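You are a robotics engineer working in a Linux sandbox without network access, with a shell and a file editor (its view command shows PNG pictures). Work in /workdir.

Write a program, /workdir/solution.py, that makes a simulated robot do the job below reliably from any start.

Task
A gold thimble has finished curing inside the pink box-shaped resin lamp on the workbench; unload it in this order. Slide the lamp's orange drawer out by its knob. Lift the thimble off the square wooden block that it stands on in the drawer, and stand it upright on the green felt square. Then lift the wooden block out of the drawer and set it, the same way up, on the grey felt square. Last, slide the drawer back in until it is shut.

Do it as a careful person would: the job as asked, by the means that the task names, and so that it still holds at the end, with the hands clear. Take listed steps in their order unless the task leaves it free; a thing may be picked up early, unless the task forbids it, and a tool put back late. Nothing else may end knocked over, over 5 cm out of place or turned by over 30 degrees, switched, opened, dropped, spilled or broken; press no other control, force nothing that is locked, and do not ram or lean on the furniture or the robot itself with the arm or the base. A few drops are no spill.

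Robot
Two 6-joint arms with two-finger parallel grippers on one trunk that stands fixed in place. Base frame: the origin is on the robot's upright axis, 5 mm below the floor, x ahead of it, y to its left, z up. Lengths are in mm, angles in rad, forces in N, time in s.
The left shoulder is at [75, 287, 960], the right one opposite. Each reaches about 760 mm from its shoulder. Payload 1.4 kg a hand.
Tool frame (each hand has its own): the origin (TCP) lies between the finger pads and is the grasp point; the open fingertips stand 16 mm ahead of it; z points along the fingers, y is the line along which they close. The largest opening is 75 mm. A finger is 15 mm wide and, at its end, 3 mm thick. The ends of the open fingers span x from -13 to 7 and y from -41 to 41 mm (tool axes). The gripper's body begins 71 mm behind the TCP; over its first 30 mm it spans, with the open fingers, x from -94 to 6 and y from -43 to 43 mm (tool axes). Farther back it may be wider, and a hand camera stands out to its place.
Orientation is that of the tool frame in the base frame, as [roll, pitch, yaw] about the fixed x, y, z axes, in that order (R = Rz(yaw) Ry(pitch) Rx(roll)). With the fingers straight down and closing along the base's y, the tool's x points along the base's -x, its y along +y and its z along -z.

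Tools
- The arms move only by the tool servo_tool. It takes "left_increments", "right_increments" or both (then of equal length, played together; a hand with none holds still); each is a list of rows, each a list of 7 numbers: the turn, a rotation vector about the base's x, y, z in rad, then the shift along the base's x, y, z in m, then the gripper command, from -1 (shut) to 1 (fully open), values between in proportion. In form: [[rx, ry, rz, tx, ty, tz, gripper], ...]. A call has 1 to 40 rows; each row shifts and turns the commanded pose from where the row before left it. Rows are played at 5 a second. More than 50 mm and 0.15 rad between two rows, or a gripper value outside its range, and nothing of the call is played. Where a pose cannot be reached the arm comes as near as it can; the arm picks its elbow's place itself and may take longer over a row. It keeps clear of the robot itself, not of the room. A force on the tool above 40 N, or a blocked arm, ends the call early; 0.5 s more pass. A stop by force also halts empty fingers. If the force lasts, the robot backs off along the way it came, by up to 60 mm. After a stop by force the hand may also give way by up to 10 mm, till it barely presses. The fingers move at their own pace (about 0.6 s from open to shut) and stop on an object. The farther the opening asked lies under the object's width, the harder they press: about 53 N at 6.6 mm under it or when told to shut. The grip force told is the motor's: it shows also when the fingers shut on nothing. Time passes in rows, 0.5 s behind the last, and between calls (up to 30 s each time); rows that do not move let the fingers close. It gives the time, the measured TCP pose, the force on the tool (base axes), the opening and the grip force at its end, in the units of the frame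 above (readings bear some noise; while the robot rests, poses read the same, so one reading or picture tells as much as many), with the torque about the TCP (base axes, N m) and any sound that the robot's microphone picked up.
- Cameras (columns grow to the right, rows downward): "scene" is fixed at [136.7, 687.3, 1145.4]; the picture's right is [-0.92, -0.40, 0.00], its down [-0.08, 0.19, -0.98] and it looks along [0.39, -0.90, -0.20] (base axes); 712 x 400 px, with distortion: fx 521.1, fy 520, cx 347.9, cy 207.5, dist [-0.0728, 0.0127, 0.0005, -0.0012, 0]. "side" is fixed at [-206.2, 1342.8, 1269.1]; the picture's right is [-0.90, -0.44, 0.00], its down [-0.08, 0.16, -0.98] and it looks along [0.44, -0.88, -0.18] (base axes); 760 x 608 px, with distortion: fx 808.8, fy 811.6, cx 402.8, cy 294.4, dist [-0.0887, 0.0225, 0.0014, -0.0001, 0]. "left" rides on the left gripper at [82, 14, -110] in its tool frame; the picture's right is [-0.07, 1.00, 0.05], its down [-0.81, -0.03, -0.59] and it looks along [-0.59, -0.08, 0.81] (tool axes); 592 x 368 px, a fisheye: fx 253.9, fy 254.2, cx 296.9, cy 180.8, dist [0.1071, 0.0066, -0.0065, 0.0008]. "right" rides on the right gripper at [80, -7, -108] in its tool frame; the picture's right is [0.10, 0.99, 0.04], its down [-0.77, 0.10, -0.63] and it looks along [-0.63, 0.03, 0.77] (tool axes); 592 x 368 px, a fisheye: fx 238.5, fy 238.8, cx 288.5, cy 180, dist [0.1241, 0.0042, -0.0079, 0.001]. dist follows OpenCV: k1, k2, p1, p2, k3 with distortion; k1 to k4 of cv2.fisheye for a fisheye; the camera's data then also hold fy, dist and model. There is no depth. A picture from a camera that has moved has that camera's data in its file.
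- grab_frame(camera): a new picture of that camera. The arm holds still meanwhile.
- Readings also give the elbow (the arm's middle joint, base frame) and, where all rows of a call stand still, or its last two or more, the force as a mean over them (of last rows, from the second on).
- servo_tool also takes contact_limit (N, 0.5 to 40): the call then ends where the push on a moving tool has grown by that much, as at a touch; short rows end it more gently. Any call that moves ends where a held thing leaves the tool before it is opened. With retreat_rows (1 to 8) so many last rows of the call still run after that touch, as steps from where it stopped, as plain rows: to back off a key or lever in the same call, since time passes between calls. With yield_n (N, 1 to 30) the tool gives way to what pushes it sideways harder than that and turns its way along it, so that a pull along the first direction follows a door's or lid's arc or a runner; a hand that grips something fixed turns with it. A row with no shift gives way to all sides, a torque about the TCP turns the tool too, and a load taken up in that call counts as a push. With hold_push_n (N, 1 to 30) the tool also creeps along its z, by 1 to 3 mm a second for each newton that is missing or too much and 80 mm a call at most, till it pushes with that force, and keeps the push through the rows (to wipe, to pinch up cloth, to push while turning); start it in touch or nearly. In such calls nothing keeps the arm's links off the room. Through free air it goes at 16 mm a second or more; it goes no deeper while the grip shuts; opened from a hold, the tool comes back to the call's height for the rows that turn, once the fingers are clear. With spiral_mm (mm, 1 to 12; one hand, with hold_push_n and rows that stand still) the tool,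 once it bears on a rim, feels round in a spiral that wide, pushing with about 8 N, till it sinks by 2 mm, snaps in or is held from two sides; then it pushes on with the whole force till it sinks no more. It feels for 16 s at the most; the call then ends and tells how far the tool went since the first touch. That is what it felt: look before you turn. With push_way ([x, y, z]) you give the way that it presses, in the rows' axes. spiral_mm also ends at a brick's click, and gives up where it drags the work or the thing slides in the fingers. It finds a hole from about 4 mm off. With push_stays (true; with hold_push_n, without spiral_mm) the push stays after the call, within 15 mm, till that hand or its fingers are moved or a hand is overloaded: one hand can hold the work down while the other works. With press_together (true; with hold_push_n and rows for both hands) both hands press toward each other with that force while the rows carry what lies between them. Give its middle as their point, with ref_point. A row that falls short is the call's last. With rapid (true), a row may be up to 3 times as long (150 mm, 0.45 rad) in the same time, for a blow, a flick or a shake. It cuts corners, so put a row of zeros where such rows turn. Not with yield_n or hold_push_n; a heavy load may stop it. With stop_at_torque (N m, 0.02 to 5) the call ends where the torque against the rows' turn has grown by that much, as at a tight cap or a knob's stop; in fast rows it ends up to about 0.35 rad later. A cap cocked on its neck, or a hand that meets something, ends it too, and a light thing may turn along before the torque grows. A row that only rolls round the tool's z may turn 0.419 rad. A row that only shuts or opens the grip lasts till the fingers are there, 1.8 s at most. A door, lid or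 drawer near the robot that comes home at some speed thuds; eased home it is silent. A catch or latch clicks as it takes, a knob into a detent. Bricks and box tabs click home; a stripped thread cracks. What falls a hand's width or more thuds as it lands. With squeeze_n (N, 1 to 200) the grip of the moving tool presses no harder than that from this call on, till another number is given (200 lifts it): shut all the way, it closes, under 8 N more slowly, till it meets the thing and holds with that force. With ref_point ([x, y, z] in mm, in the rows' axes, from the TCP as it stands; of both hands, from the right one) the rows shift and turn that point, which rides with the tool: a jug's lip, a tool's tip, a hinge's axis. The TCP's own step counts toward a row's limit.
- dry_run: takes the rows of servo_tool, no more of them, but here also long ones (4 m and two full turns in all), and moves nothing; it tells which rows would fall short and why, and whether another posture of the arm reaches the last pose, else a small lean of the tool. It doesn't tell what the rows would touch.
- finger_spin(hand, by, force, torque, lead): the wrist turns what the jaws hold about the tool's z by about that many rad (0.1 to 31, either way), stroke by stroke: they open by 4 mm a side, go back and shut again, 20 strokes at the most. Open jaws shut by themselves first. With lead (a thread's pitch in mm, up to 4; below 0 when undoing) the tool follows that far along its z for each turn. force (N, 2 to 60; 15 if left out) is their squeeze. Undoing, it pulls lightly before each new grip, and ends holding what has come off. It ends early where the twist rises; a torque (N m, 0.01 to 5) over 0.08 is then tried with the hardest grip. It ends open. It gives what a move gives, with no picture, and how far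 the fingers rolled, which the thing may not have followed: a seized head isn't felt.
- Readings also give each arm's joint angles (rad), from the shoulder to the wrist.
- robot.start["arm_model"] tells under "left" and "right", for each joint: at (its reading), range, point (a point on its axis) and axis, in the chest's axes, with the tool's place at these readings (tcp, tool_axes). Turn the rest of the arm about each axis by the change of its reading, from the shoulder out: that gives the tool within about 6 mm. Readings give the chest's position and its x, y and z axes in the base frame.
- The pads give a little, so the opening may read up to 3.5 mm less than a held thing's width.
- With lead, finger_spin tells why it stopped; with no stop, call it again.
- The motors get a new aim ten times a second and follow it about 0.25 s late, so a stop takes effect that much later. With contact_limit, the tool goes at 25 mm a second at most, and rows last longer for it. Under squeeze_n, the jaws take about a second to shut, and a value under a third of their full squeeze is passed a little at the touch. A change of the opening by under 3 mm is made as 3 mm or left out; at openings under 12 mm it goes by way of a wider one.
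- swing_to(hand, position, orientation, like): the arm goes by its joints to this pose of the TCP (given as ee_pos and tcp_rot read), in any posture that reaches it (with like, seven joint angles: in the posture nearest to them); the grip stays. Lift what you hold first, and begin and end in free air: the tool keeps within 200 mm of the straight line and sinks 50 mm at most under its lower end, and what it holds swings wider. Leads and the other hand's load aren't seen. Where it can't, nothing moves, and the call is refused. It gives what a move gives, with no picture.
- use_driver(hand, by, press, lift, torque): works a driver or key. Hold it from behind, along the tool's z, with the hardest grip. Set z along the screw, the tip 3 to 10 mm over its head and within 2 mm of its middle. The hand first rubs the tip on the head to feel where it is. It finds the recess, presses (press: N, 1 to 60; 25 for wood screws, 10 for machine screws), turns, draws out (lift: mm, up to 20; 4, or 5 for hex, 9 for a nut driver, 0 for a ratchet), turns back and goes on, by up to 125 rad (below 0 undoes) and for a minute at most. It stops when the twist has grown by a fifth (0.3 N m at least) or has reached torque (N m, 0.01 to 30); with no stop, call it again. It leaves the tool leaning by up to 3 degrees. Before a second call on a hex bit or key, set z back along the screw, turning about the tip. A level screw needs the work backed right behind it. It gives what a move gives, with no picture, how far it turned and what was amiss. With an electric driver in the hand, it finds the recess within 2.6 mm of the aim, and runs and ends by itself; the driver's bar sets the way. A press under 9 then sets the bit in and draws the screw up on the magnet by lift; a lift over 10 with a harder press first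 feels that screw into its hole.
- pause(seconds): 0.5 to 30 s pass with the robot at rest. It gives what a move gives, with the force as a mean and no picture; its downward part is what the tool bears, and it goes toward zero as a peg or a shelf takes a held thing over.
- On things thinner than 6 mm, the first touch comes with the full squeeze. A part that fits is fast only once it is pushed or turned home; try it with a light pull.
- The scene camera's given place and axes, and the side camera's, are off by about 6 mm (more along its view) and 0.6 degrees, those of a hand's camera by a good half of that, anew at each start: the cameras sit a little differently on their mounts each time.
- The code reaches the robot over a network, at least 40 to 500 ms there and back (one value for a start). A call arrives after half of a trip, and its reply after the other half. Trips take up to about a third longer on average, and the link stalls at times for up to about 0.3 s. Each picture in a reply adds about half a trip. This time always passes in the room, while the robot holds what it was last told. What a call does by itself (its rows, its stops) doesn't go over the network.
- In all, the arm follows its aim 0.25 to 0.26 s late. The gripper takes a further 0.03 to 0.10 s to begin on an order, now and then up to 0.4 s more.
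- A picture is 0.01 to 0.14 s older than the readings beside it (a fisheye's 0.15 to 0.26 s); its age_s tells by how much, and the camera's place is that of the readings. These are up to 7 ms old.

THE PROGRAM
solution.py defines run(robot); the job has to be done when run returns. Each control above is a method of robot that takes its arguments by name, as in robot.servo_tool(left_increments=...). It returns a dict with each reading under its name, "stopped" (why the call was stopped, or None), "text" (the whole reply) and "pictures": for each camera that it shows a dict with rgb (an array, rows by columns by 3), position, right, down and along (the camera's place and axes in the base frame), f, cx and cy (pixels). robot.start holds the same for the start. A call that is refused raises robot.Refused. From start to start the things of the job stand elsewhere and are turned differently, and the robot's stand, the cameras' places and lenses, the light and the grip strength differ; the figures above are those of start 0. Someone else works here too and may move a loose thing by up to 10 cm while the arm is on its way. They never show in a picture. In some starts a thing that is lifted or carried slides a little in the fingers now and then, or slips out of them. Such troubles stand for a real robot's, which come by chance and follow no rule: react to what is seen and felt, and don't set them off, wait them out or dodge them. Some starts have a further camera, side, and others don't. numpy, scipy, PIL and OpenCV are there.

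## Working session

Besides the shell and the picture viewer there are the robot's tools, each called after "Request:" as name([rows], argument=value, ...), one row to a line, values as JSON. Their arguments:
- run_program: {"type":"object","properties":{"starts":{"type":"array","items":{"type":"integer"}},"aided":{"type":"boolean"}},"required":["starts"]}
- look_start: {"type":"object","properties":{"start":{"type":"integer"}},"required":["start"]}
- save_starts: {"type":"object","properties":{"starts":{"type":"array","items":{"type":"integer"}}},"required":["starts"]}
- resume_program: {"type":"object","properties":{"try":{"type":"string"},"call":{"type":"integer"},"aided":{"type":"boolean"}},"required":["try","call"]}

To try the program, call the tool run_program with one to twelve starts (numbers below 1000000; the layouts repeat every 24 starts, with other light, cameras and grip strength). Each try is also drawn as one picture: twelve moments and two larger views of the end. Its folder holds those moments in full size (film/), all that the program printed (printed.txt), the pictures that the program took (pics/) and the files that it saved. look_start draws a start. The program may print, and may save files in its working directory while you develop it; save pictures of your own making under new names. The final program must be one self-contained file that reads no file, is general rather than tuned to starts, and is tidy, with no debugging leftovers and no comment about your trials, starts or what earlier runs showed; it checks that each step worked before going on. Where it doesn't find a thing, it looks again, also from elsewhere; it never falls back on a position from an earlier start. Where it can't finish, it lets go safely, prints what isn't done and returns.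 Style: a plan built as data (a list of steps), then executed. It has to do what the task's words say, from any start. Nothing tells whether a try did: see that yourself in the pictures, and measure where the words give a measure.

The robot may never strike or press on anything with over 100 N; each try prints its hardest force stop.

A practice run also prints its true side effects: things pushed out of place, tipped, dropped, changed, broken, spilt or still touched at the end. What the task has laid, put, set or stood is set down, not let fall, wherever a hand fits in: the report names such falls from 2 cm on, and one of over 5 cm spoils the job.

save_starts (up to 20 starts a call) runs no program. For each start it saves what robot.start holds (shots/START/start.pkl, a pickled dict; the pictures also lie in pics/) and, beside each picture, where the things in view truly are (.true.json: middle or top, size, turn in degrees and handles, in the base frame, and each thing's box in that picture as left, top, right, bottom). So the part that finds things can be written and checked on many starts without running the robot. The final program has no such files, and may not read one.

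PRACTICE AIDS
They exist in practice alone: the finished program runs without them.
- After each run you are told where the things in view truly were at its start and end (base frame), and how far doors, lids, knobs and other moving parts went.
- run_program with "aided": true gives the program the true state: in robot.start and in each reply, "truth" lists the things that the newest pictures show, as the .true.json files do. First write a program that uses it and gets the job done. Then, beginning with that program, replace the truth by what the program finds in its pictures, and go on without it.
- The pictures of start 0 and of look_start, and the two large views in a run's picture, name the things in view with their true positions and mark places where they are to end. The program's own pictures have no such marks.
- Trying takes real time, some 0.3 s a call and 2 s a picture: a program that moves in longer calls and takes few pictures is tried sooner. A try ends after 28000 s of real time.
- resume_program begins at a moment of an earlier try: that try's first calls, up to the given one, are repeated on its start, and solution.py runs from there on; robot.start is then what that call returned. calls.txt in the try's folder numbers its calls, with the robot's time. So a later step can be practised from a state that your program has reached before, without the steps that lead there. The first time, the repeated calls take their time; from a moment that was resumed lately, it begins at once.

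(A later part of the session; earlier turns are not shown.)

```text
truly, parts that move: resin lamp tray slides from 0 (shut) to 105 (open) mm: 0 at the start, 0 to 105 on the way, 0 at the end; embosser crank turns from 0 (shut) to 1080 (open) degrees: 0 at the start, 0 to 0 on the way, 0 at the end; glue gun dock power switch turns from -10 (shut) to 10 (open) degrees: -10 at the start, -10 to -10 on the way, -10 at the end; glue gun trigger slides from 0 (shut) to 9 (open) mm: -0 at the start, -0 to -0 on the way, -0 at the end; label printer print key slides from 0 (shut) to 3 (open) mm: -0 at the start, -0 to -0 on the way, -0 at the end; label printer text key slides from 0 (shut) to 3 (open) mm: -0 at the start, -0 to -0 on the way, -0 at the end; resin lamp start key slides from 0 (shut) to 3 (open) mm: -0 at the start, -0 to -0 on the way, -0 at the end; embosser roller turns from 0 (shut) to 360 (open) degrees: 0 at the start, 0 to 0 on the way, 0 at the end
Done: find the lamp and the felts
Done: slide the drawer out
Done: stand the thimble on the green felt
Done: set the block on the grey felt
Done: see that the block does not overhang its felt
Done: slide the drawer shut
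Done: see that the thimble still stands on its felt
Done: see that the block is still on its felt
Done: see that the block is the same way up

start 7216: the program ran to its end; ended at 195 s after 148 calls; force stops 0; side effects: none; picture: runs/044_start7216/film.png
truly, at the start (base frame, mm): resin lamp tray middle [706.0, 6.0, 885.0], slid to 0.0 (shut 0.0, open 105.0); thimble middle [711.0, 6.0, 915.0], turned -86.0 degrees; felt patch middle [546.0, -41.0, 869.0], turned 81.0 degrees; printing block middle [711.0, 6.0, 891.0], turned -86.0 degrees; felt patch middle [497.0, 235.0, 869.0], turned -18.0 degrees; felt flower middle [404.0, 201.0, 868.0], turned -80.0 degrees; wooden tag middle [399.0, 309.0, 868.0], turned -60.0 degrees; resin pendant middle [439.0, -56.0, 869.0], turned -101.0 degrees; resin pendant middle [429.0, 15.0, 869.0], turned -69.0 degrees; glue gun dock power switch middle [627.0, 190.0, 890.0], turned to -10.0 degrees (shut -10.0, open 10.0); glue gun trigger middle [675.0, 224.0, 965.0], slid to -0.0 (shut 0.0, open 9.0); chipboard tag middle [455.0, -423.0, 867.0], turned -80.0 degrees; glue gun dock middle [670.0, 224.0, 886.0], turned -86.0 degrees; tape cassette middle [524.0, -382.0, 874.0], turned -141.0 degrees; glue gun middle [700.0, 226.0, 955.0], turned -86.0 degrees; leather patch middle [389.0, 563.0, 868.0], turned -86.0 degrees
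truly, at the end (base frame, mm): resin lamp tray middle [706.0, 6.0, 885.0], slid to 0.0 (shut 0.0, open 105.0); thimble middle [540.0, -46.0, 883.0], turned -69.0 degrees; felt patch middle [546.0, -41.0, 869.0], turned 81.0 degrees; printing block middle [501.0, 235.0, 884.0], turned -98.0 degrees; felt patch middle [497.0, 235.0, 869.0], turned -18.0 degrees; felt flower middle [404.0, 201.0, 868.0], turned -80.0 degrees; wooden tag middle [399.0, 309.0, 868.0], turned -60.0 degrees; resin pendant middle [439.0, -56.0, 869.0], turned -101.0 degrees; chipboard tag middle [455.0, -423.0, 867.0], turned -80.0 degrees; tape cassette middle [524.0, -382.0, 874.0], turned -141.0 degrees; resin pendant middle [429.0, 15.0, 869.0], turned -69.0 degrees; glue gun dock power switch middle [627.0, 190.0, 890.0], turned to -10.0 degrees (shut -10.0, open 10.0); glue gun trigger middle [675.0, 224.0, 965.0], slid to -0.0 (shut 0.0, open 9.0); glue gun middle [700.0, 226.0, 955.0], turned -86.0 degrees; glue gun dock middle [670.0, 224.0, 886.0], turned -86.0 degrees; label printer text key middle [685.0, -181.0, 917.0], slid to -0.0 (shut 0.0, open 3.0)
truly, parts that move: resin lamp tray slides from 0 (shut) to 105 (open) mm: 0 at the start, 0 to 101.7 on the way, 0 at the end; glue gun dock power switch turns from -10 (shut) to 10 (open) degrees: -10 at the start, -10 to -10 on the way, -10 at the end; glue gun trigger slides from 0 (shut) to 9 (open) mm: -0 at the start, -0 to -0 on the way, -0 at the end; embosser crank turns from 0 (shut) to 1080 (open) degrees: 0 at the start, 0 to 0 on the way, 0 at the end; label printer text key slides from 0 (shut) to 3 (open) mm: -0 at the start, -0 to -0 on the way, -0 at the end; label printer print key slides from 0 (shut) to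 3 (open) mm: -0 at the start, -0 to -0 on the way, -0 at the end; resin lamp start key slides from 0 (shut) to 3 (open) mm: -0 at the start, -0 to -0 on the way, -0 at the end; embosser roller turns from 0 (shut) to 360 (open) degrees: 0 at the start, 0 to 0 on the way, 0 at the end
Done: find the lamp and the felts
Done: slide the drawer out
Done: stand the thimble on the green felt
Done: set the block on the grey felt
Done: see that the block does not overhang its felt
Done: slide the drawer shut
Done: see that the thimble still stands on its felt
Done: see that the block is still on its felt
Done: see that the block is the same way up

start 7217: the program ran to its end; ended at 208 s after 154 calls; force stops 0; side effects: none; picture: runs/044_start7217/film.png
truly, at the start (base frame, mm): resin lamp tray middle [680.0, -50.0, 874.0], slid to 0.0 (shut 0.0, open 105.0); felt patch middle [492.0, -56.0, 858.0], turned -86.0 degrees; printing block middle [686.0, -51.0, 880.0], turned -95.0 degrees; felt patch middle [483.0, 98.0, 858.0], turned -48.0 degrees; resin pendant middle [399.0, 3.0, 859.0], turned -126.0 degrees; resin pendant middle [405.0, -63.0, 859.0], turned -95.0 degrees; felt flower middle [432.0, 199.0, 858.0], turned -93.0 degrees; tape cassette middle [428.0, -341.0, 863.0], turned -88.0 degrees; chipboard tag middle [402.0, -415.0, 857.0], turned -92.0 degrees; wooden tag middle [467.0, 322.0, 858.0], turned -37.0 degrees; label printer text key middle [630.0, -232.0, 907.0], slid to -0.0 (shut 0.0, open 3.0); rubber stamp middle [541.0, -405.0, 890.0], turned -153.0 degrees; label printer print key middle [624.0, -302.0, 907.0], slid to -0.0 (shut 0.0, open 3.0); resin lamp start key middle [671.0, -100.0, 947.0], slid to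 -0.0 (shut 0.0, open 3.0); glue gun dock power switch middle [631.0, 144.0, 880.0], turned to -10.0 degrees (shut -10.0, open 10.0); label printer middle [665.0, -270.0, 881.0], turned -95.0 degrees
truly, at the end (base frame, mm): resin lamp tray middle [679.0, -49.0, 874.0], slid to 0.0 (shut 0.0, open 105.0); thimble middle [490.0, -58.0, 872.0], turned -98.0 degrees; felt patch middle [492.0, -56.0, 858.0], turned -86.0 degrees; printing block middle [483.0, 98.0, 873.0], turned -47.0 degrees; felt patch middle [483.0, 98.0, 858.0], turned -48.0 degrees; felt flower middle [432.0, 199.0, 858.0], turned -93.0 degrees; tape cassette middle [428.0, -341.0, 863.0], turned -88.0 degrees; wooden tag middle [467.0, 322.0, 858.0], turned -37.0 degrees; resin pendant middle [405.0, -63.0, 859.0], turned -95.0 degrees; chipboard tag middle [402.0, -415.0, 857.0], turned -92.0 degrees; label printer text key middle [630.0, -232.0, 907.0], slid to -0.0 (shut 0.0, open 3.0); rubber stamp middle [541.0, -405.0, 890.0], turned -153.0 degrees; label printer print key middle [624.0, -302.0, 907.0], slid to -0.0 (shut 0.0, open 3.0); resin pendant middle [399.0, 3.0, 859.0], turned -126.0 degrees; glue gun dock power switch middle [631.0, 144.0, 880.0], turned to -10.0 degrees (shut -10.0, open 10.0); glue gun trigger middle [684.0, 170.0, 955.0], slid to -0.0 (shut 0.0, open 9.0)
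truly, parts that move: resin lamp tray slides from 0 (shut) to 105 (open) mm: 0 at the start, 0 to 104.6 on the way, 0 at the end; label printer text key slides from 0 (shut) to 3 (open) mm: -0 at the start, -0 to -0 on the way, -0 at the end; label printer print key slides from 0 (shut) to 3 (open) mm: -0 at the start, -0 to -0 on the way, -0 at the end; resin lamp start key slides from 0 (shut) to 3 (open) mm: -0 at the start, -0 to -0 on the way, -0 at the end; glue gun dock power switch turns from -10 (shut) to 10 (open) degrees: -10 at the start, -10 to -10 on the way, -10 at the end; glue gun trigger slides from 0 (shut) to 9 (open) mm: -0 at the start, -0 to -0 on the way, -0 at the end; embosser crank turns from 0 (shut) to 1080 (open) degrees: 0 at the start, 0 to 0 on the way, 0 at the end
Done: find the lamp and the felts
Done: slide the drawer out
Done: stand the thimble on the green felt
Done: set the block on the grey felt
Done: see that the block does not overhang its felt
Done: slide the drawer shut
Done: see that the thimble still stands on its felt
Done: see that the block is still on its felt
Done: see that the block is the same way up

start 7219: the program ran to its end; ended at 259 s after 171 calls; force stops 0; side effects: none; picture: runs/044_start7219/film.png
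truly, at the start (base frame, mm): resin lamp tray middle [731.0, 35.0, 886.0], slid to 0.0 (shut 0.0, open 105.0); thimble middle [737.0, 35.0, 914.0], turned -83.0 degrees; felt patch middle [574.0, 8.0, 870.0], turned -10.0 degrees; printing block middle [737.0, 35.0, 892.0], turned -83.0 degrees; felt patch middle [521.0, 218.0, 870.0], turned -96.0 degrees; tape cassette middle [567.0, -362.0, 875.0], turned -48.0 degrees; chipboard tag middle [531.0, -441.0, 868.0], turned -75.0 degrees; felt flower middle [428.0, 210.0, 869.0], turned -82.0 degrees; rubber stamp middle [621.0, -443.0, 902.0], turned -89.0 degrees; resin pendant middle [467.0, 29.0, 870.0], turned -132.0 degrees; resin pendant middle [477.0, -32.0, 870.0], turned -84.0 degrees; wooden tag middle [411.0, 374.0, 869.0], turned -107.0 degrees; sign board middle [558.0, -589.0, 873.0], turned -83.0 degrees; label printer print key middle [727.0, -222.0, 918.0], slid to -0.0 (shut 0.0, open 3.0); ink pad middle [717.0, -416.0, 873.0], turned -135.0 degrees; label printer text key middle [719.0, -153.0, 918.0], slid to -0.0 (shut 0.0, open 3.0)
truly, at the end (base frame, mm): resin lamp tray middle [732.0, 36.0, 886.0], slid to 0.0 (shut 0.0, open 105.0); thimble middle [555.0, 8.0, 883.0], turned -58.0 degrees; felt patch middle [574.0, 8.0, 870.0], turned -10.0 degrees; printing block middle [522.0, 219.0, 884.0], turned -100.0 degrees; felt patch middle [521.0, 218.0, 870.0], turned -96.0 degrees; felt flower middle [428.0, 210.0, 869.0], turned -82.0 degrees; wooden tag middle [411.0, 374.0, 869.0], turned -107.0 degrees; resin pendant middle [477.0, -32.0, 870.0], turned -84.0 degrees; tape cassette middle [567.0, -362.0, 875.0], turned -48.0 degrees; resin pendant middle [467.0, 29.0, 870.0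], turned -132.0 degrees; glue gun dock power switch middle [645.0, 216.0, 891.0], turned to -10.0 degrees (shut -10.0, open 10.0); chipboard tag middle [531.0, -441.0, 868.0], turned -75.0 degrees; glue gun trigger middle [692.0, 252.0, 966.0], slid to -0.0 (shut 0.0, open 9.0); glue gun middle [717.0, 255.0, 956.0], turned -83.0 degrees; glue gun dock middle [687.0, 251.0, 887.0], turned -83.0 degrees; rubber stamp middle [621.0, -443.0, 902.0], turned -89.0 degrees
truly, parts that move: resin lamp tray slides from 0 (shut) to 105 (open) mm: 0 at the start, 0 to 102.6 on the way, 0 at the end; label printer print key slides from 0 (shut) to 3 (open) mm: -0 at the start, -0 to -0 on the way, -0 at the end; label printer text key slides from 0 (shut) to 3 (open) mm: -0 at the start, -0 to -0 on the way, -0 at the end; glue gun dock power switch turns from -10 (shut) to 10 (open) degrees: -10 at the start, -10 to -10 on the way, -10 at the end; glue gun trigger slides from 0 (shut) to 9 (open) mm: -0 at the start, -0 to -0 on the way, -0 at the end; resin lamp start key slides from 0 (shut) to 3 (open) mm: -0 at the start, -0 to -0 on the way, -0 at the end
Done: find the lamp and the felts
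Done: slide the drawer out
Done: stand the thimble on the green felt
Done: set the block on the grey felt
Done: see that the block does not overhang its felt
Done: slide the drawer shut
Done: see that the thimble still stands on its felt
Done: see that the block is still on its felt
Done: see that the block is the same way up

start 7221: the program ran to its end; ended at 241 s after 164 calls; force stops 0; side effects: none; picture: runs/044_start7221/film.png
truly, at the start (base frame, mm): resin lamp tray middle [721.0, -42.0, 887.0], slid to 0.0 (shut 0.0, open 105.0); felt patch middle [424.0, -167.0, 871.0], turned -103.0 degrees; printing block middle [726.0, -43.0, 893.0], turned -95.0 degrees; felt patch middle [549.0, 0.0, 871.0], turned -142.0 degrees; resin pendant middle [453.0, -68.0, 871.0], turned -96.0 degrees; resin pendant middle [445.0, 1.0, 871.0], turned -75.0 degrees; felt flower middle [478.0, 205.0, 870.0], turned -93.0 degrees; wooden tag middle [504.0, 259.0, 870.0], turned -61.0 degrees; chipboard tag middle [411.0, -416.0, 869.0], turned -98.0 degrees; tape cassette middle [503.0, -367.0, 876.0], turned -39.0 degrees; glue gun dock power switch middle [671.0, 152.0, 892.0], turned to -10.0 degrees (shut -10.0, open 10.0)
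truly, at the end (base frame, mm): resin lamp tray middle [722.0, -42.0, 887.0], slid to 0.0 (shut 0.0, open 105.0); thimble middle [426.0, -168.0, 885.0], turned -93.0 degrees; felt patch middle [424.0, -167.0, 871.0], turned -103.0 degrees; printing block middle [528.0, -3.0, 885.0], turned -91.0 degrees; felt patch middle [549.0, 0.0, 871.0], turned -142.0 degrees; felt flower middle [478.0, 205.0, 870.0], turned -93.0 degrees; wooden tag middle [504.0, 259.0, 870.0], turned -61.0 degrees; chipboard tag middle [411.0, -416.0, 869.0], turned -98.0 degrees; tape cassette middle [503.0, -367.0, 876.0], turned -39.0 degrees; resin pendant middle [453.0, -68.0, 871.0], turned -96.0 degrees; resin pendant middle [445.0, 1.0, 871.0], turned -75.0 degrees; label printer print key middle [666.0, -294.0, 919.0], slid to -0.0 (shut 0.0, open 3.0); glue gun dock power switch middle [671.0, 152.0, 892.0], turned to -10.0 degrees (shut -10.0, open 10.0); label printer text key middle [672.0, -224.0, 919.0], slid to -0.0 (shut 0.0, open 3.0); rubber stamp middle [607.0, -417.0, 903.0], turned -105.0 degrees; glue gun trigger middle [724.0, 178.0, 967.0], slid to -0.0 (shut 0.0, open 9.0)
truly, parts that move: resin lamp tray slides from 0 (shut) to 105 (open) mm: 0 at the start, 0 to 104.8 on the way, 0 at the end; glue gun dock power switch turns from -10 (shut) to 10 (open) degrees: -10 at the start, -10 to -10 on the way, -10 at the end; glue gun trigger slides from 0 (shut) to 9 (open) mm: -0 at the start, -0 to -0 on the way, -0 at the end; embosser crank turns from 0 (shut) to 1080 (open) degrees: 0 at the start, 0 to 0 on the way, 0 at the end; label printer print key slides from 0 (shut) to 3 (open) mm: -0 at the start, -0 to -0 on the way, -0 at the end; label printer text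 key slides from 0 (shut) to 3 (open) mm: -0 at the start, -0 to -0 on the way, -0 at the end; resin lamp start key slides from 0 (shut) to 3 (open) mm: -0 at the start, -0 to -0 on the way, -0 at the end
Done: find the lamp and the felts
Done: slide the drawer out
Done: stand the thimble on the green felt
Done: set the block on the grey felt
Done: see that the block does not overhang its felt
Done: slide the drawer shut
Done: see that the thimble still stands on its felt
Done: see that the block is still on its felt
Done: see that the block is the same way up

start 7222: the program ran to its end; ended at 213 s after 146 calls; force stops 0; side effects: none; picture: runs/044_start7222/film.png
truly, at the start (base frame, mm): resin lamp tray middle [728.0, 61.0, 878.0], slid to 0.0 (shut 0.0, open 105.0); thimble middle [734.0, 61.0, 908.0], turned -86.0 degrees; felt patch middle [546.0, -152.0, 862.0], turned 11.0 degrees; printing block middle [734.0, 61.0, 884.0], turned -86.0 degrees; felt patch middle [487.0, 158.0, 862.0], turned -77.0 degrees; resin pendant middle [443.0, 58.0, 863.0], turned -65.0 degrees; resin pendant middle [465.0, -8.0, 863.0], turned -57.0 degrees; felt flower middle [431.0, 264.0, 862.0], turned -87.0 degrees; wooden tag middle [433.0, 394.0, 862.0], turned -62.0 degrees; tape cassette middle [558.0, -297.0, 867.0], turned -139.0 degrees; chipboard tag middle [493.0, -359.0, 861.0], turned -107.0 degrees; glue gun dock power switch middle [649.0, 245.0, 884.0], turned to -10.0 degrees (shut -10.0, open 10.0)
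truly, at the end (base frame, mm): resin lamp tray middle [729.0, 62.0, 878.0], slid to 0.1 (shut 0.0, open 105.0); thimble middle [544.0, -154.0, 876.0], turned -95.0 degrees; felt patch middle [546.0, -152.0, 862.0], turned 11.0 degrees; printing block middle [490.0, 157.0, 877.0], turned -108.0 degrees; felt patch middle [487.0, 158.0, 862.0], turned -77.0 degrees; felt flower middle [431.0, 264.0, 862.0], turned -87.0 degrees; wooden tag middle [433.0, 394.0, 862.0], turned -62.0 degrees; chipboard tag middle [493.0, -359.0, 861.0], turned -107.0 degrees; resin pendant middle [443.0, 58.0, 863.0], turned -65.0 degrees; tape cassette middle [558.0, -297.0, 867.0], turned -139.0 degrees; resin pendant middle [465.0, -8.0, 863.0], turned -57.0 degrees; glue gun dock power switch middle [649.0, 245.0, 884.0], turned to -10.0 degrees (shut -10.0, open 10.0); glue gun trigger middle [697.0, 279.0, 959.0], slid to -0.0 (shut 0.0, open 9.0); rubber stamp middle [617.0, -398.0, 894.0], turned -103.0 degrees; glue gun middle [722.0, 281.0, 948.0], turned -86.0 degrees; glue gun dock middle [692.0, 279.0, 879.0], turned -86.0 degrees
truly, parts that move: resin lamp tray slides from 0 (shut) to 105 (open) mm: 0 at the start, 0 to 100.9 on the way, 0.1 at the end; glue gun dock power switch turns from -10 (shut) to 10 (open) degrees: -10 at the start, -10 to -10 on the way, -10 at the end; glue gun trigger slides from 0 (shut) to 9 (open) mm: -0 at the start, -0 to -0 on the way, -0 at the end; resin lamp start key slides from 0 (shut) to 3 (open) mm: -0 at the start, -0 to -0 on the way, -0 at the end; label printer text key slides from 0 (shut) to 3 (open) mm: -0 at the start, -0 to -0 on the way, -0 at the end; label printer print key slides from 0 (shut) to 3 (open) mm: -0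 at the start, -0 to -0 on the way, -0 at the end; embosser crank turns from 0 (shut) to 1080 (open) degrees: 0 at the start, 0 to 0 on the way, 0 at the end
Done: find the lamp and the felts
Done: slide the drawer out
Done: stand the thimble on the green felt
Done: set the block on the grey felt
Done: see that the block does not overhang its felt
Done: slide the drawer shut
Done: see that the thimble still stands on its felt
Done: see that the block is still on its felt
Done: see that the block is the same way up
```

```bash
cd /workdir && python ends.py 044 && md5sum solution.py
```

```text
bbc403495728497a25be47a16e440956  solution.py
```

View /workdir/m.png

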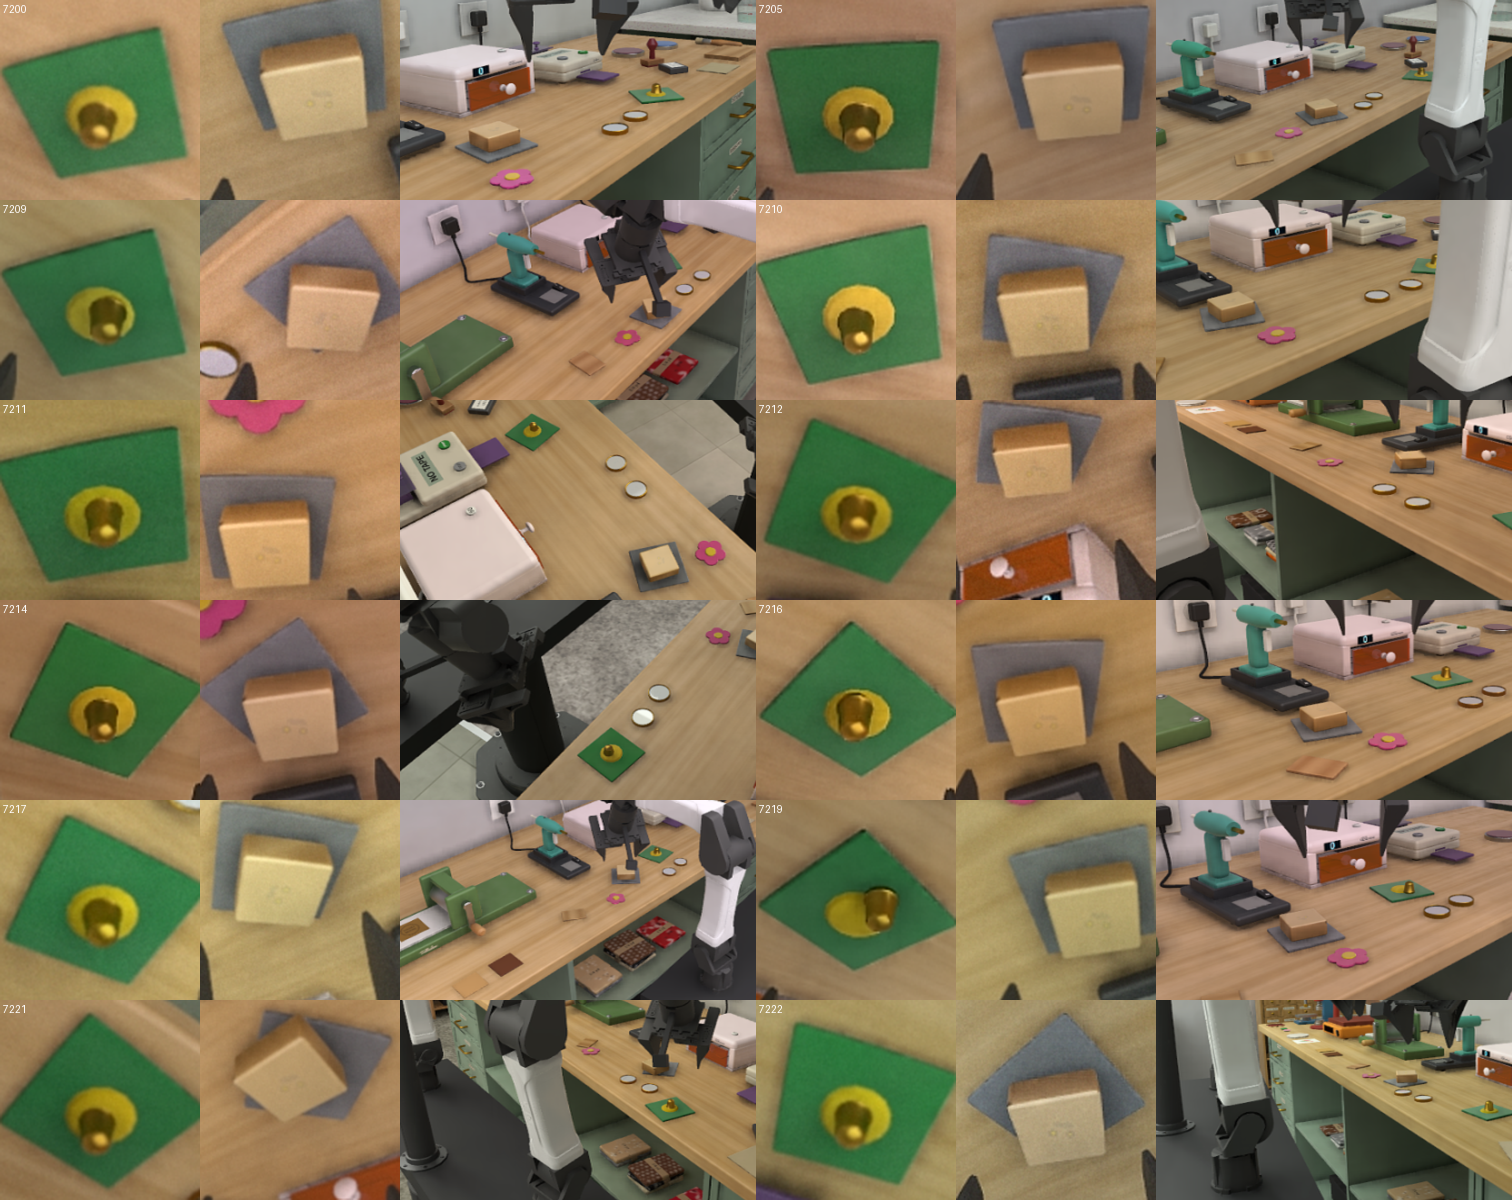

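View /workdir/runs/044_start7221/film.png

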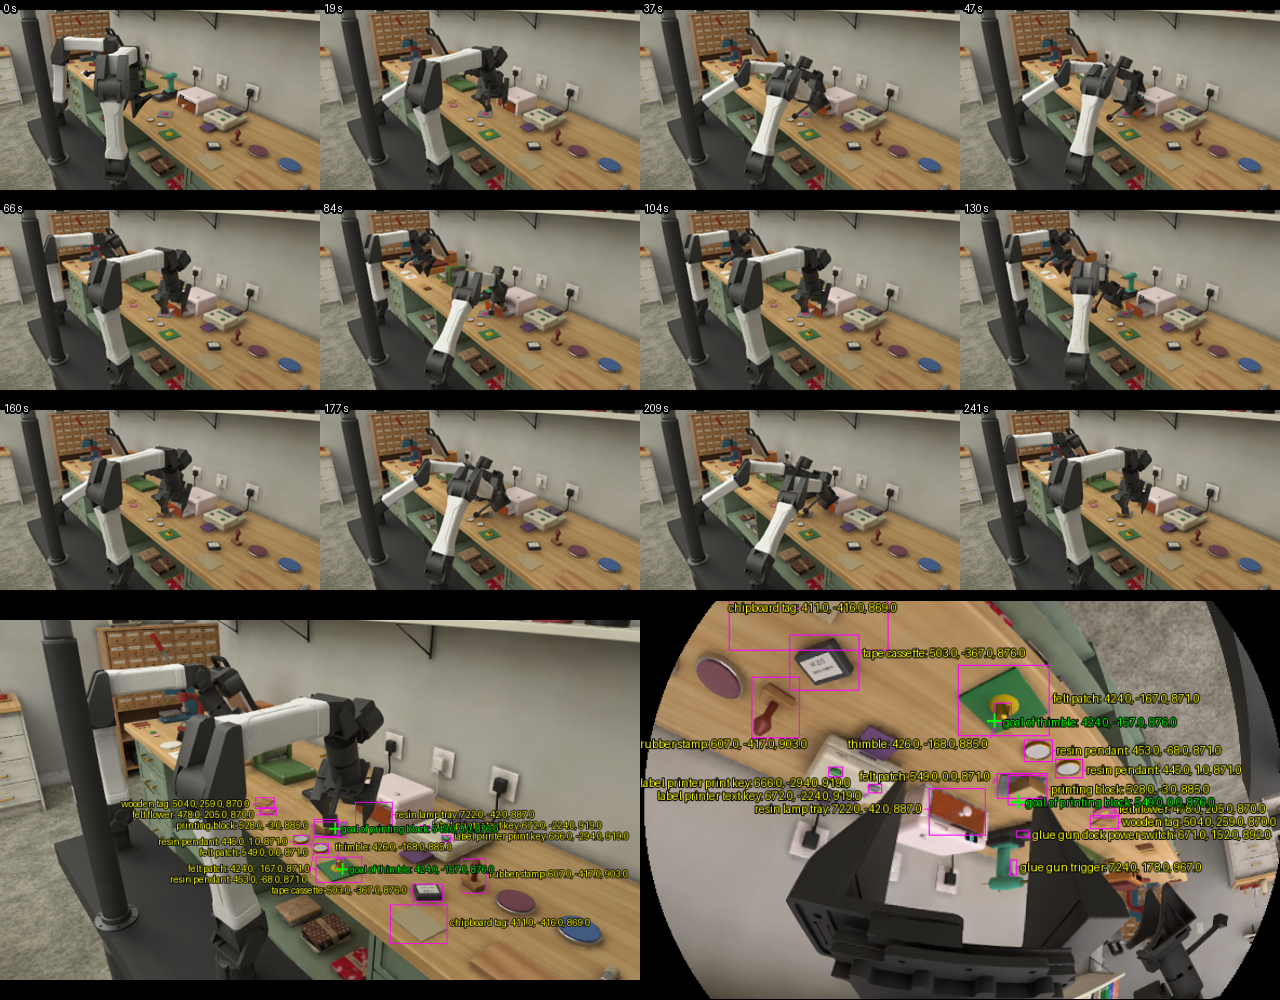

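```bash
cd /workdir && cat src/60_job.py
```

```text
# ---------------------------------------------------------------- the steps

# Places for the left hand to look from, mirrored for the right: position, pitch, yaw.
LOOKOUTS = [((380, 240, 1050), 30, -35), ((400, 200, 1050), 45, -20), ((330, 170, 1050), 18, -10)]
OUT_OF_THE_WAY = ((370, 390, 1050), 25, 10)
SAFE_HEIGHT, VIEW_HEIGHT = 135, 170    # over the bench: of the hands, of a searching camera
VIEW_ANGLE = 26                        # degrees off a camera's axis within which a thing shows whole
STEADY_FORCE = 18                      # N
BENDING = [0.5, 1, 1, 3, 2, 1]         # degrees by which a load may put the joints off their readings
LIFT = 34                              # mm by which a thing is raised off its place
SHUT = 1.5                             # mm of opening under which the drawer counts as shut
ATTEMPTS, FRESH_START = 6, 3           # tries at a step, and after how many of them a held thing is put back


class Job:
    """The steps of the job. Each checks its outcome and raises Failed if it did not come about."""

    def __init__(self, robot):
        readings = dict(robot.start)
        self.left, self.right = Arm(robot, "left", readings), Arm(robot, "right", readings)
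        self.scene = Scene(robot, {"left": self.left, "right": self.right})
        self.rested_at, self.taken_at = None, {}

    # moving

    def hand(self, arm):
        return self.scene.pose(arm.name)

    def joints_near(self, arm, goal):
        """Joint readings for a pose, with the fingers raised as far as it takes to reach there."""
        hinge = unit(np.cross(goal.position - arm.shoulder, Z))
        for lean in range(0, 51, 2):
            leaning = Pose(goal.position, turn(hinge * lean * DEG) @ goal.axes)
            joints, spare = self.scene.joints_for(arm, leaning)
            if spare > LEAST_TRAVEL:
                return joints
        raise Failed(f"the {arm.name} hand cannot reach there")

    def go(self, arm, *goals, stride=25):
        arm.move([self.joints_near(arm, goal) for goal in goals], stride)

    def settle(self, arm, goal):
        """Go the last millimetres, and again if the joints stick short of the pose or slip past it."""
        self.go(arm, goal, stride=4)
        for beyond in (0, 6):
            miss = goal.position - self.hand(arm).position
            if np.linalg.norm(miss) > 3:
                self.go(arm, goal.moved(miss.clip(-beyond, beyond)), stride=4)

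    def park(self, arm, place=LOOKOUTS[0]):
        """Raise a hand clear of everything and take it to one of its waiting places."""
        (x, y, z), pitch, yaw = place
        start, goal = self.hand(arm), Pose((x, y * arm.side, z), hand_axes(pitch, yaw * arm.side))
        rise = max(0, self.scene.belief["bench"][0] + SAFE_HEIGHT - start.position[2])
        if arm.name not in self.scene.carrier.values():
            arm.asked_opening = WIDE_OPEN
        self.go(arm, start.moved(Z * rise - X * rise / 4), goal, stride=30)
        arm.trim(self.joints_near(arm, goal))

    def approach(self, arm, name, goal, standoffs):
        """Come up to a pose in a thing's frame, looking again from each stand-off (back, up)."""
        scene = self.scene
        for back, up in standoffs:
            for _ in range(3):
                aim = scene.pose(name) @ goal
                self.go(arm, stand_off(aim, back, up), stride=20)
                self.see(arm, name, "drawer", "lamp", FELTS.get(name))
                if name in FELTS and name not in scene.found:
                    raise Failed(f"the {name} has not been seen yet")
                if np.linalg.norm((scene.pose(name) @ goal).position - aim.position) < 25:
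                    break
                if (back, up) != standoffs[0]:
                    raise Failed(f"the {name} has moved")
        aim, start = scene.pose(name) @ goal, self.hand(arm)
        self.go(arm, aim.toward(start, min(0.5, 8 / np.linalg.norm(aim.position - start.position))), stride=7)
        scene.look(arm)
        if np.linalg.norm((scene.pose(name) @ goal).position - self.hand(arm).position) > 20:
            raise Failed(f"the hand did not get to the {name}")
        self.settle(arm, scene.pose(name) @ goal)

    def holding(self, arm, name):
        low, high = GRIPS[name]["widths"]
        return low < arm.read("grip_width") < high

    def check_hold(self, arm, name):
        if not self.holding(arm, name):
            raise Failed(f"the {name} is not between the fingers")

    def close_on(self, arm, name):
        arm.grip(0, squeeze_n=GRIPS[name]["squeeze"])
        if abs(arm.read("grip_width") - NEST_RIM_WIDTH) < 5:
            arm.grip(WIDE_OPEN)
            self.settle(arm, self.hand(arm).moved(Z * 8))
            arm.grip(0)
        self.check_hold(arm, name)

    # looking

    def see(self, arm, *names):
        """Take a picture, which has to show at least one of these things."""
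        if self.scene.look(arm).sighted.isdisjoint(names):
            raise Failed(f"the {names[0]} is not to be seen")

    def survey(self, *needed):
        """Look from the free hands, from one place after another, till these things have been seen."""
        missing = set(needed)
        for lookout in LOOKOUTS:
            for arm in (self.left, self.right):
                if arm.name not in self.scene.carrier.values():
                    self.park(arm, lookout)
                    missing -= self.scene.look(arm).sighted
                    if lookout is not LOOKOUTS[0]:
                        self.park(arm)
            if not missing:
                return
        raise Failed("not found: " + ", ".join(sorted(missing)))

    def nearer_arm(self, spot):
        return min(self.scene.arms.values(), key=lambda arm: np.linalg.norm(spot - arm.shoulder))

    def look_down(self, arm, spot, swing):
        """Look at a spot from as near as there is room for the hand and a steep, full view for its camera."""
        scene, solids, outward = self.scene, Solids(self.scene), (spot - arm.shoulder) * (X + Y)
        foot = arm.shoulder * (X + Y) + unit(outward) * np.clip(np.linalg.norm(outward), 300, 580) + Z * solids.bench
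        frame = Pose(foot, turn(Z * (heading(outward) + swing) * DEG))
        for back, up in product(range(20, 121, 20), range(90, 161, 10)):
            pose = scene.pose(arm.name, joints=self.joints_near(arm, frame @ Pose((-back, 0, up), hand_axes(15, 0))))
            eye = pose @ arm.camera_place
            in_view = unit(spot - eye) @ pose.axes @ arm.camera_aim > np.cos(VIEW_ANGLE * DEG)
            if in_view and eye[2] > foot[2] + VIEW_HEIGHT and not solids.crowding(arm, pose.moved(-10 * Z), 100, [])[0]:
                break
        self.go(arm, pose)
        return scene.look(arm)

    def examine(self, name, spot):
        """Look round a spot from three sides; if the thing shows from all of them, note how it lies."""
        scene, arm, aim, views, votes = self.scene, self.nearer_arm(spot), spot, [], []
        for swing, radius in ((0, 50), (-40, 15), (40, 15)):
            views.append(self.look_down(arm, aim, swing))
            scores, poses = zip(*views[-1].guesses(name, aim, radius))
            if max(scores) < GLIMPSED[name]:
                break
            votes.append(scores)
            aim = poses[np.argmax(scores)].position
        self.park(arm)
        if len(votes) < 3:
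            return False
        score, pose = common_block(views, spot) if name == "block" else likeliest(zip(np.mean(votes, 0), poses))
        if score < FOUND[name]:
            return False
        scene.put(name, scene.landing(name, pose.position, -Z, 0)[1], pose, [5, 5, 2, 2, 2, 10])
        scene.found.add(name)
        scene.lost.discard(name)
        return True

    def search(self, name):
        """Find a lost thing: where it was last, or else wherever the lookouts show something like it."""
        self.scene.lost.add(name)
        last = self.scene.pose(name).position
        if self.examine(name, last):
            return
        for lookout, arm in product(LOOKOUTS, (self.left, self.right)):
            self.park(arm, lookout)
            score, pose = likeliest(self.scene.look(arm).guesses(name, last, 130))
            self.park(arm)
            if score > GLIMPSED[name] and self.examine(name, pose.position):
                return
        raise Failed(f"the {name} is not to be found")

    # the drawer

    def steady_lamp(self):
        """Hold the lamp down with the left hand, since it stands loose."""
        scene, arm = self.scene, self.left
        arm.asked_opening = 0
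        self.approach(arm, "lamp", plan_rest(scene, arm), [(80, 45), (10, 16)])
        height = arm.pose().position[2]
        arm.press(-Z * 2)
        if arm.pose().position[2] < height - 12:
            raise Failed("the hand does not rest on the lamp")
        arm.press(-Z * STEADY_FORCE)
        scene.loosen("left joints", BENDING)
        scene.look(arm)
        self.rested_at = scene.relative(arm.name, "lamp").position[:2]

    def take_knob(self, opening, present):
        """Get a grasp on the knob that suits the way to this opening."""
        arm, grasp = self.right, plan_knob_grasp(self.scene, self.right, opening, present)
        if grasp is not present:
            if present:
                self.let_go(arm)
            arm.asked_opening = GRIPS["knob"]["opening"]
            self.approach(arm, "drawer", grasp, [(60, 60), (22, 22)])
            self.close_on(arm, "knob")
        return grasp

    def stroke(self, length, stride):
        """Draw the held knob out by about this much; gives how far the drawer is seen to have gone."""
        scene, arm = self.scene, self.right
        slide, hand, lamp = scene.slide, self.hand(arm), scene.pose("lamp")
        arm.play([arm.command.moved(-length * lamp.axes[:, 0])], stride)
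        drawn = (hand.position - self.hand(arm).position) @ lamp.axes[:, 0]
        scene.belief = scene.belief.reset("slide", slide + drawn, abs(drawn) / 2 + 1)
        scene.loosen("lamp", [abs(drawn) / 2, 3, 2])
        self.see(arm, "drawer")
        scene.look(self.left)
        self.check_hold(arm, "knob")
        if np.linalg.norm(scene.relative(self.left.name, "lamp").position[:2] - self.rested_at) > 20:
            raise Failed("the lamp goes along with the drawer")
        return np.sign(length) * (scene.slide - slide)

    def slide_to(self, opening):
        """Slide the drawer to an opening, or to its outer stop if that comes a little sooner."""
        sense = np.sign(opening - self.scene.slide)
        for longest in [25] + [40] * 9:
            way = sense * (opening - self.scene.slide)
            if way < 2:
                return
            gone = self.stroke(sense * np.clip(way if way < 22 else way - 10, 4, longest), stride=6)
            if sense > 0 and self.scene.slide > opening - (12 if gone < 2 else 3):
                return
        raise Failed("the drawer does not slide")

    def ease_home(self):
        """Push the drawer in, slowly at the end, till it goes no farther."""
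        self.slide_to(min(6, self.scene.slide))
        for _ in range(4):
            gone = self.stroke(-4 - max(self.scene.slide, 0), stride=0.6)
            if self.scene.slide < -0.5 or gone < 0.7 and self.scene.slide < SHUT:
                return

    def slide_drawer(self, *openings):
        """Take the knob and slide the drawer to these openings while the other hand steadies the lamp."""
        scene, arm, grasp = self.scene, self.right, None
        self.steady_lamp()
        for opening in openings:
            grasp = self.take_knob(opening, grasp)
            if opening > 0:
                self.slide_to(opening)
            else:
                self.ease_home()
        self.let_go(arm)
        self.park(arm)
        self.let_go(self.left)
        scene.loosen("slide", 4)
        scene.loosen("lamp", [4, 3, 1])
        scene.look(self.left)
        self.park(self.left)
        scene.look(self.left)

    def open_drawer(self):
        self.slide_drawer(FULLY_OUT, plan_opening(self.scene, FELTS))
        if self.scene.slide < JUST_OUT - 6:
            raise Failed("the drawer is not out")

    def shut_drawer(self):
        self.slide_drawer(min(HALF_OUT, self.scene.slide), 0)
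        if self.scene.slide > SHUT:
            raise Failed("the drawer is not shut")

    # the thimble and the block

    def grasp(self, name):
        """Close a hand on a thing. For one that lies on its side, the fingertips go right down to its support."""
        scene = self.scene
        arm, grasp = plan_grasp(scene, name)
        self.park(self.right if arm is self.left else self.left, OUT_OF_THE_WAY)
        arm.asked_opening = GRIPS[name]["opening"]
        height = (scene.pose(name) @ grasp).position[2] - scene.belief["bench"][0]
        self.go(arm, stand_off(scene.pose(name) @ grasp, 40, SAFE_HEIGHT + 10 - height))
        self.approach(arm, name, grasp, [(40, 75), (10, 36)])
        if lying(scene.pose(name)):
            self.go(arm, self.hand(arm).moved(-Z * 5), stride=2)
        self.close_on(arm, name)
        return arm

    def pick(self, name):
        """Grasp a thing and lift it. One that cannot be grasped has to be looked for anew."""
        scene = self.scene
        try:
            arm = self.grasp(name)
        except Failed:
            scene.lost.add(name)
            raise
        scene.put(name, arm.name, scene.pose(name), [2, 2, 2, 4, 4, 4])
        self.taken_at[name] = self.hand(arm)
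        self.go(arm, self.hand(arm).moved(Z * LIFT), stride=10)
        self.check_hold(arm, name)
        scene.look(arm)

    def place(self, name):
        """Carry the held thing to its felt, set it down there and draw the hand back."""
        scene, felt = self.scene, FELTS[name]
        arm = scene.arms[scene.carrier[name]]
        opening = min(WIDE_OPEN, arm.read("grip_width") + 14)
        for up, from_afar in ((LIFT + 4, True), (25, False), (-3, False)):
            aim, goal = scene.pose(felt).position, plan_set_down(scene, arm, name, opening, from_afar).moved(Z * up)
            if from_afar:
                self.go(arm, *plan_route(scene, arm, name, goal), stride=14)
            else:
                self.go(arm, goal, stride=6)
            self.check_hold(arm, name)
            if felt not in scene.look(arm).sighted and up > 0:
                self.survey(felt)
            if np.linalg.norm(scene.pose(felt).position - aim) > 15:
                raise Failed(f"the {felt} has moved")
        arm.grip(opening)
        pose = scene.pose(name)
        scene.put(name, "bench", Pose(pose.position, turn(Z * heading(pose.axes[:, 0]) * DEG)), [4, 4, 2, 2, 2, 4])
        self.go(arm, self.hand(arm).moved(Z * 40 - X * 8), stride=8)
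        if not (scene.look(arm).shows_upright(name) and self.on_felt(name)):
            scene.lost.add(name)
        self.park(arm)
        scene.look(arm)

    def on_felt(self, name):
        pose = self.scene.relative(name, FELTS[name])
        return abs(pose.position[:2]).max() < 32 and pose.position[2] < 14 and pose.axes[2, 2] > np.cos(15 * DEG)

    def transfer(self, name):
        """Take a thing from wherever it is to its felt."""
        scene = self.scene
        if name in scene.lost:
            self.search(name)
        if scene.carrier[name] not in scene.arms:
            opening = plan_opening(scene, [name])
            if scene.slide > opening + 6 or scene.carrier[name] == "drawer" and scene.slide < JUST_OUT - 8:
                self.slide_drawer(opening)
            self.pick(name)
        self.place(name)
        if name in scene.lost:
            self.search(name)
        if not self.on_felt(name):
            raise Failed(f"the {name} does not stand on the {FELTS[name]}")

    def centre(self, name):
        """If the open drawer kept a thing off its felt's middle, push the drawer half in and move the thing there."""
        scene = self.scene
        if name in scene.lost or np.linalg.norm(scene.relative(name, FELTS[name]).position - Z * PATCH[1][2]) > 15:
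            if scene.slide > HALF_OUT + 10:
                self.slide_drawer(HALF_OUT)
            self.transfer(name)

    def confirm(self, name):
        """See that a thing still stands on its felt, and put it back if not."""
        scene = self.scene
        if scene.carrier[name] not in scene.arms:
            arm = self.nearer_arm(scene.pose(name).position)
            upright = self.look_down(arm, scene.pose(name).position, 0).shows_upright(name)
            self.park(arm)
            if not (upright and self.on_felt(name)):
                self.search(name)
        if not self.on_felt(name):
            self.transfer(name)

    def confirm_way_up(self):
        """See that the block's top, which bears stains of resin, is still its top."""
        scene = self.scene
        arm = self.nearer_arm(scene.pose("block").position)
        view = self.look_down(arm, scene.pose("block").position, 0)
        self.park(arm)
        top = view.camera(scene.belief).inverse() @ scene.pose("block") @ Pose(Z * BLOCK[1][2])
        if "block" not in view.sighted or not view.picture.stained(top):
            raise Failed("the block's stained face is not seen on top")

    # after trouble

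    def let_go(self, arm):
        """Take a hand off whatever it presses on or grips."""
        if arm.resting_joints is not None:
            arm.press(np.zeros(3))
            self.scene.loosen(f"{arm.name} joints", BENDING)
        elif arm.asked_opening == 0:
            arm.grip(arm.read("grip_width") + 19)
        self.go(arm, stand_off(self.hand(arm), 15, 35), stride=10)

    def withdraw(self, arm, keep):
        """Get a hand clear. What it still holds is kept aloft, or else put back where it was taken."""
        scene = self.scene
        for name in [name for name in scene.carrier if scene.carrier[name] == arm.name]:
            arm.grip(0)
            if self.holding(arm, name):
                rise = scene.belief["bench"][0] + ALOFT - scene.pose(name).position[2]
                self.go(arm, self.hand(arm).moved(Z * rise), stride=10)
                if keep:
                    return
                self.go(arm, self.taken_at[name].moved(Z * 70), self.taken_at[name], stride=8)
            scene.put(name, "bench", scene.pose(name), 1)
            scene.lost.add(name)
        if self.hand(arm).position[2] < scene.belief["bench"][0] + SAFE_HEIGHT:
            self.let_go(arm)
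        self.park(arm)
        scene.loosen("slide", 5)
        scene.look(arm)


PLAN = [
    ("find the lamp and the felts", Job.survey, ("drawer", "green felt", "grey felt")),
    ("slide the drawer out", Job.open_drawer, ()),
    ("stand the thimble on the green felt", Job.transfer, ("thimble",)),
    ("set the block on the grey felt", Job.transfer, ("block",)),
    ("see that the block does not overhang its felt", Job.centre, ("block",)),
    ("slide the drawer shut", Job.shut_drawer, ()),
    ("see that the thimble still stands on its felt", Job.confirm, ("thimble",)),
    ("see that the block is still on its felt", Job.confirm, ("block",)),
    ("see that the block is the same way up", Job.confirm_way_up, ()),
]


def succeeds(robot, words, step, *arguments):
    try:
        step(*arguments)
    except (Failed, robot.Refused) as trouble:
        print(f"Trouble with '{words}': {trouble}")
        return False
    return True


def run(robot):
    job = Job(robot)
    for index, (words, step, arguments) in enumerate(PLAN):
        for attempt in range(1, ATTEMPTS + 1):
            if succeeds(robot, words, step, job, *arguments):
                print(f"Done: {words}")
                break
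            for arm in (job.right, job.left):
                succeeds(robot, f"get the {arm.name} hand clear", job.withdraw, arm, attempt % FRESH_START > 0)
        else:
            print("Not done: " + "; ".join(entry[0] for entry in PLAN[index:]))
            return
```

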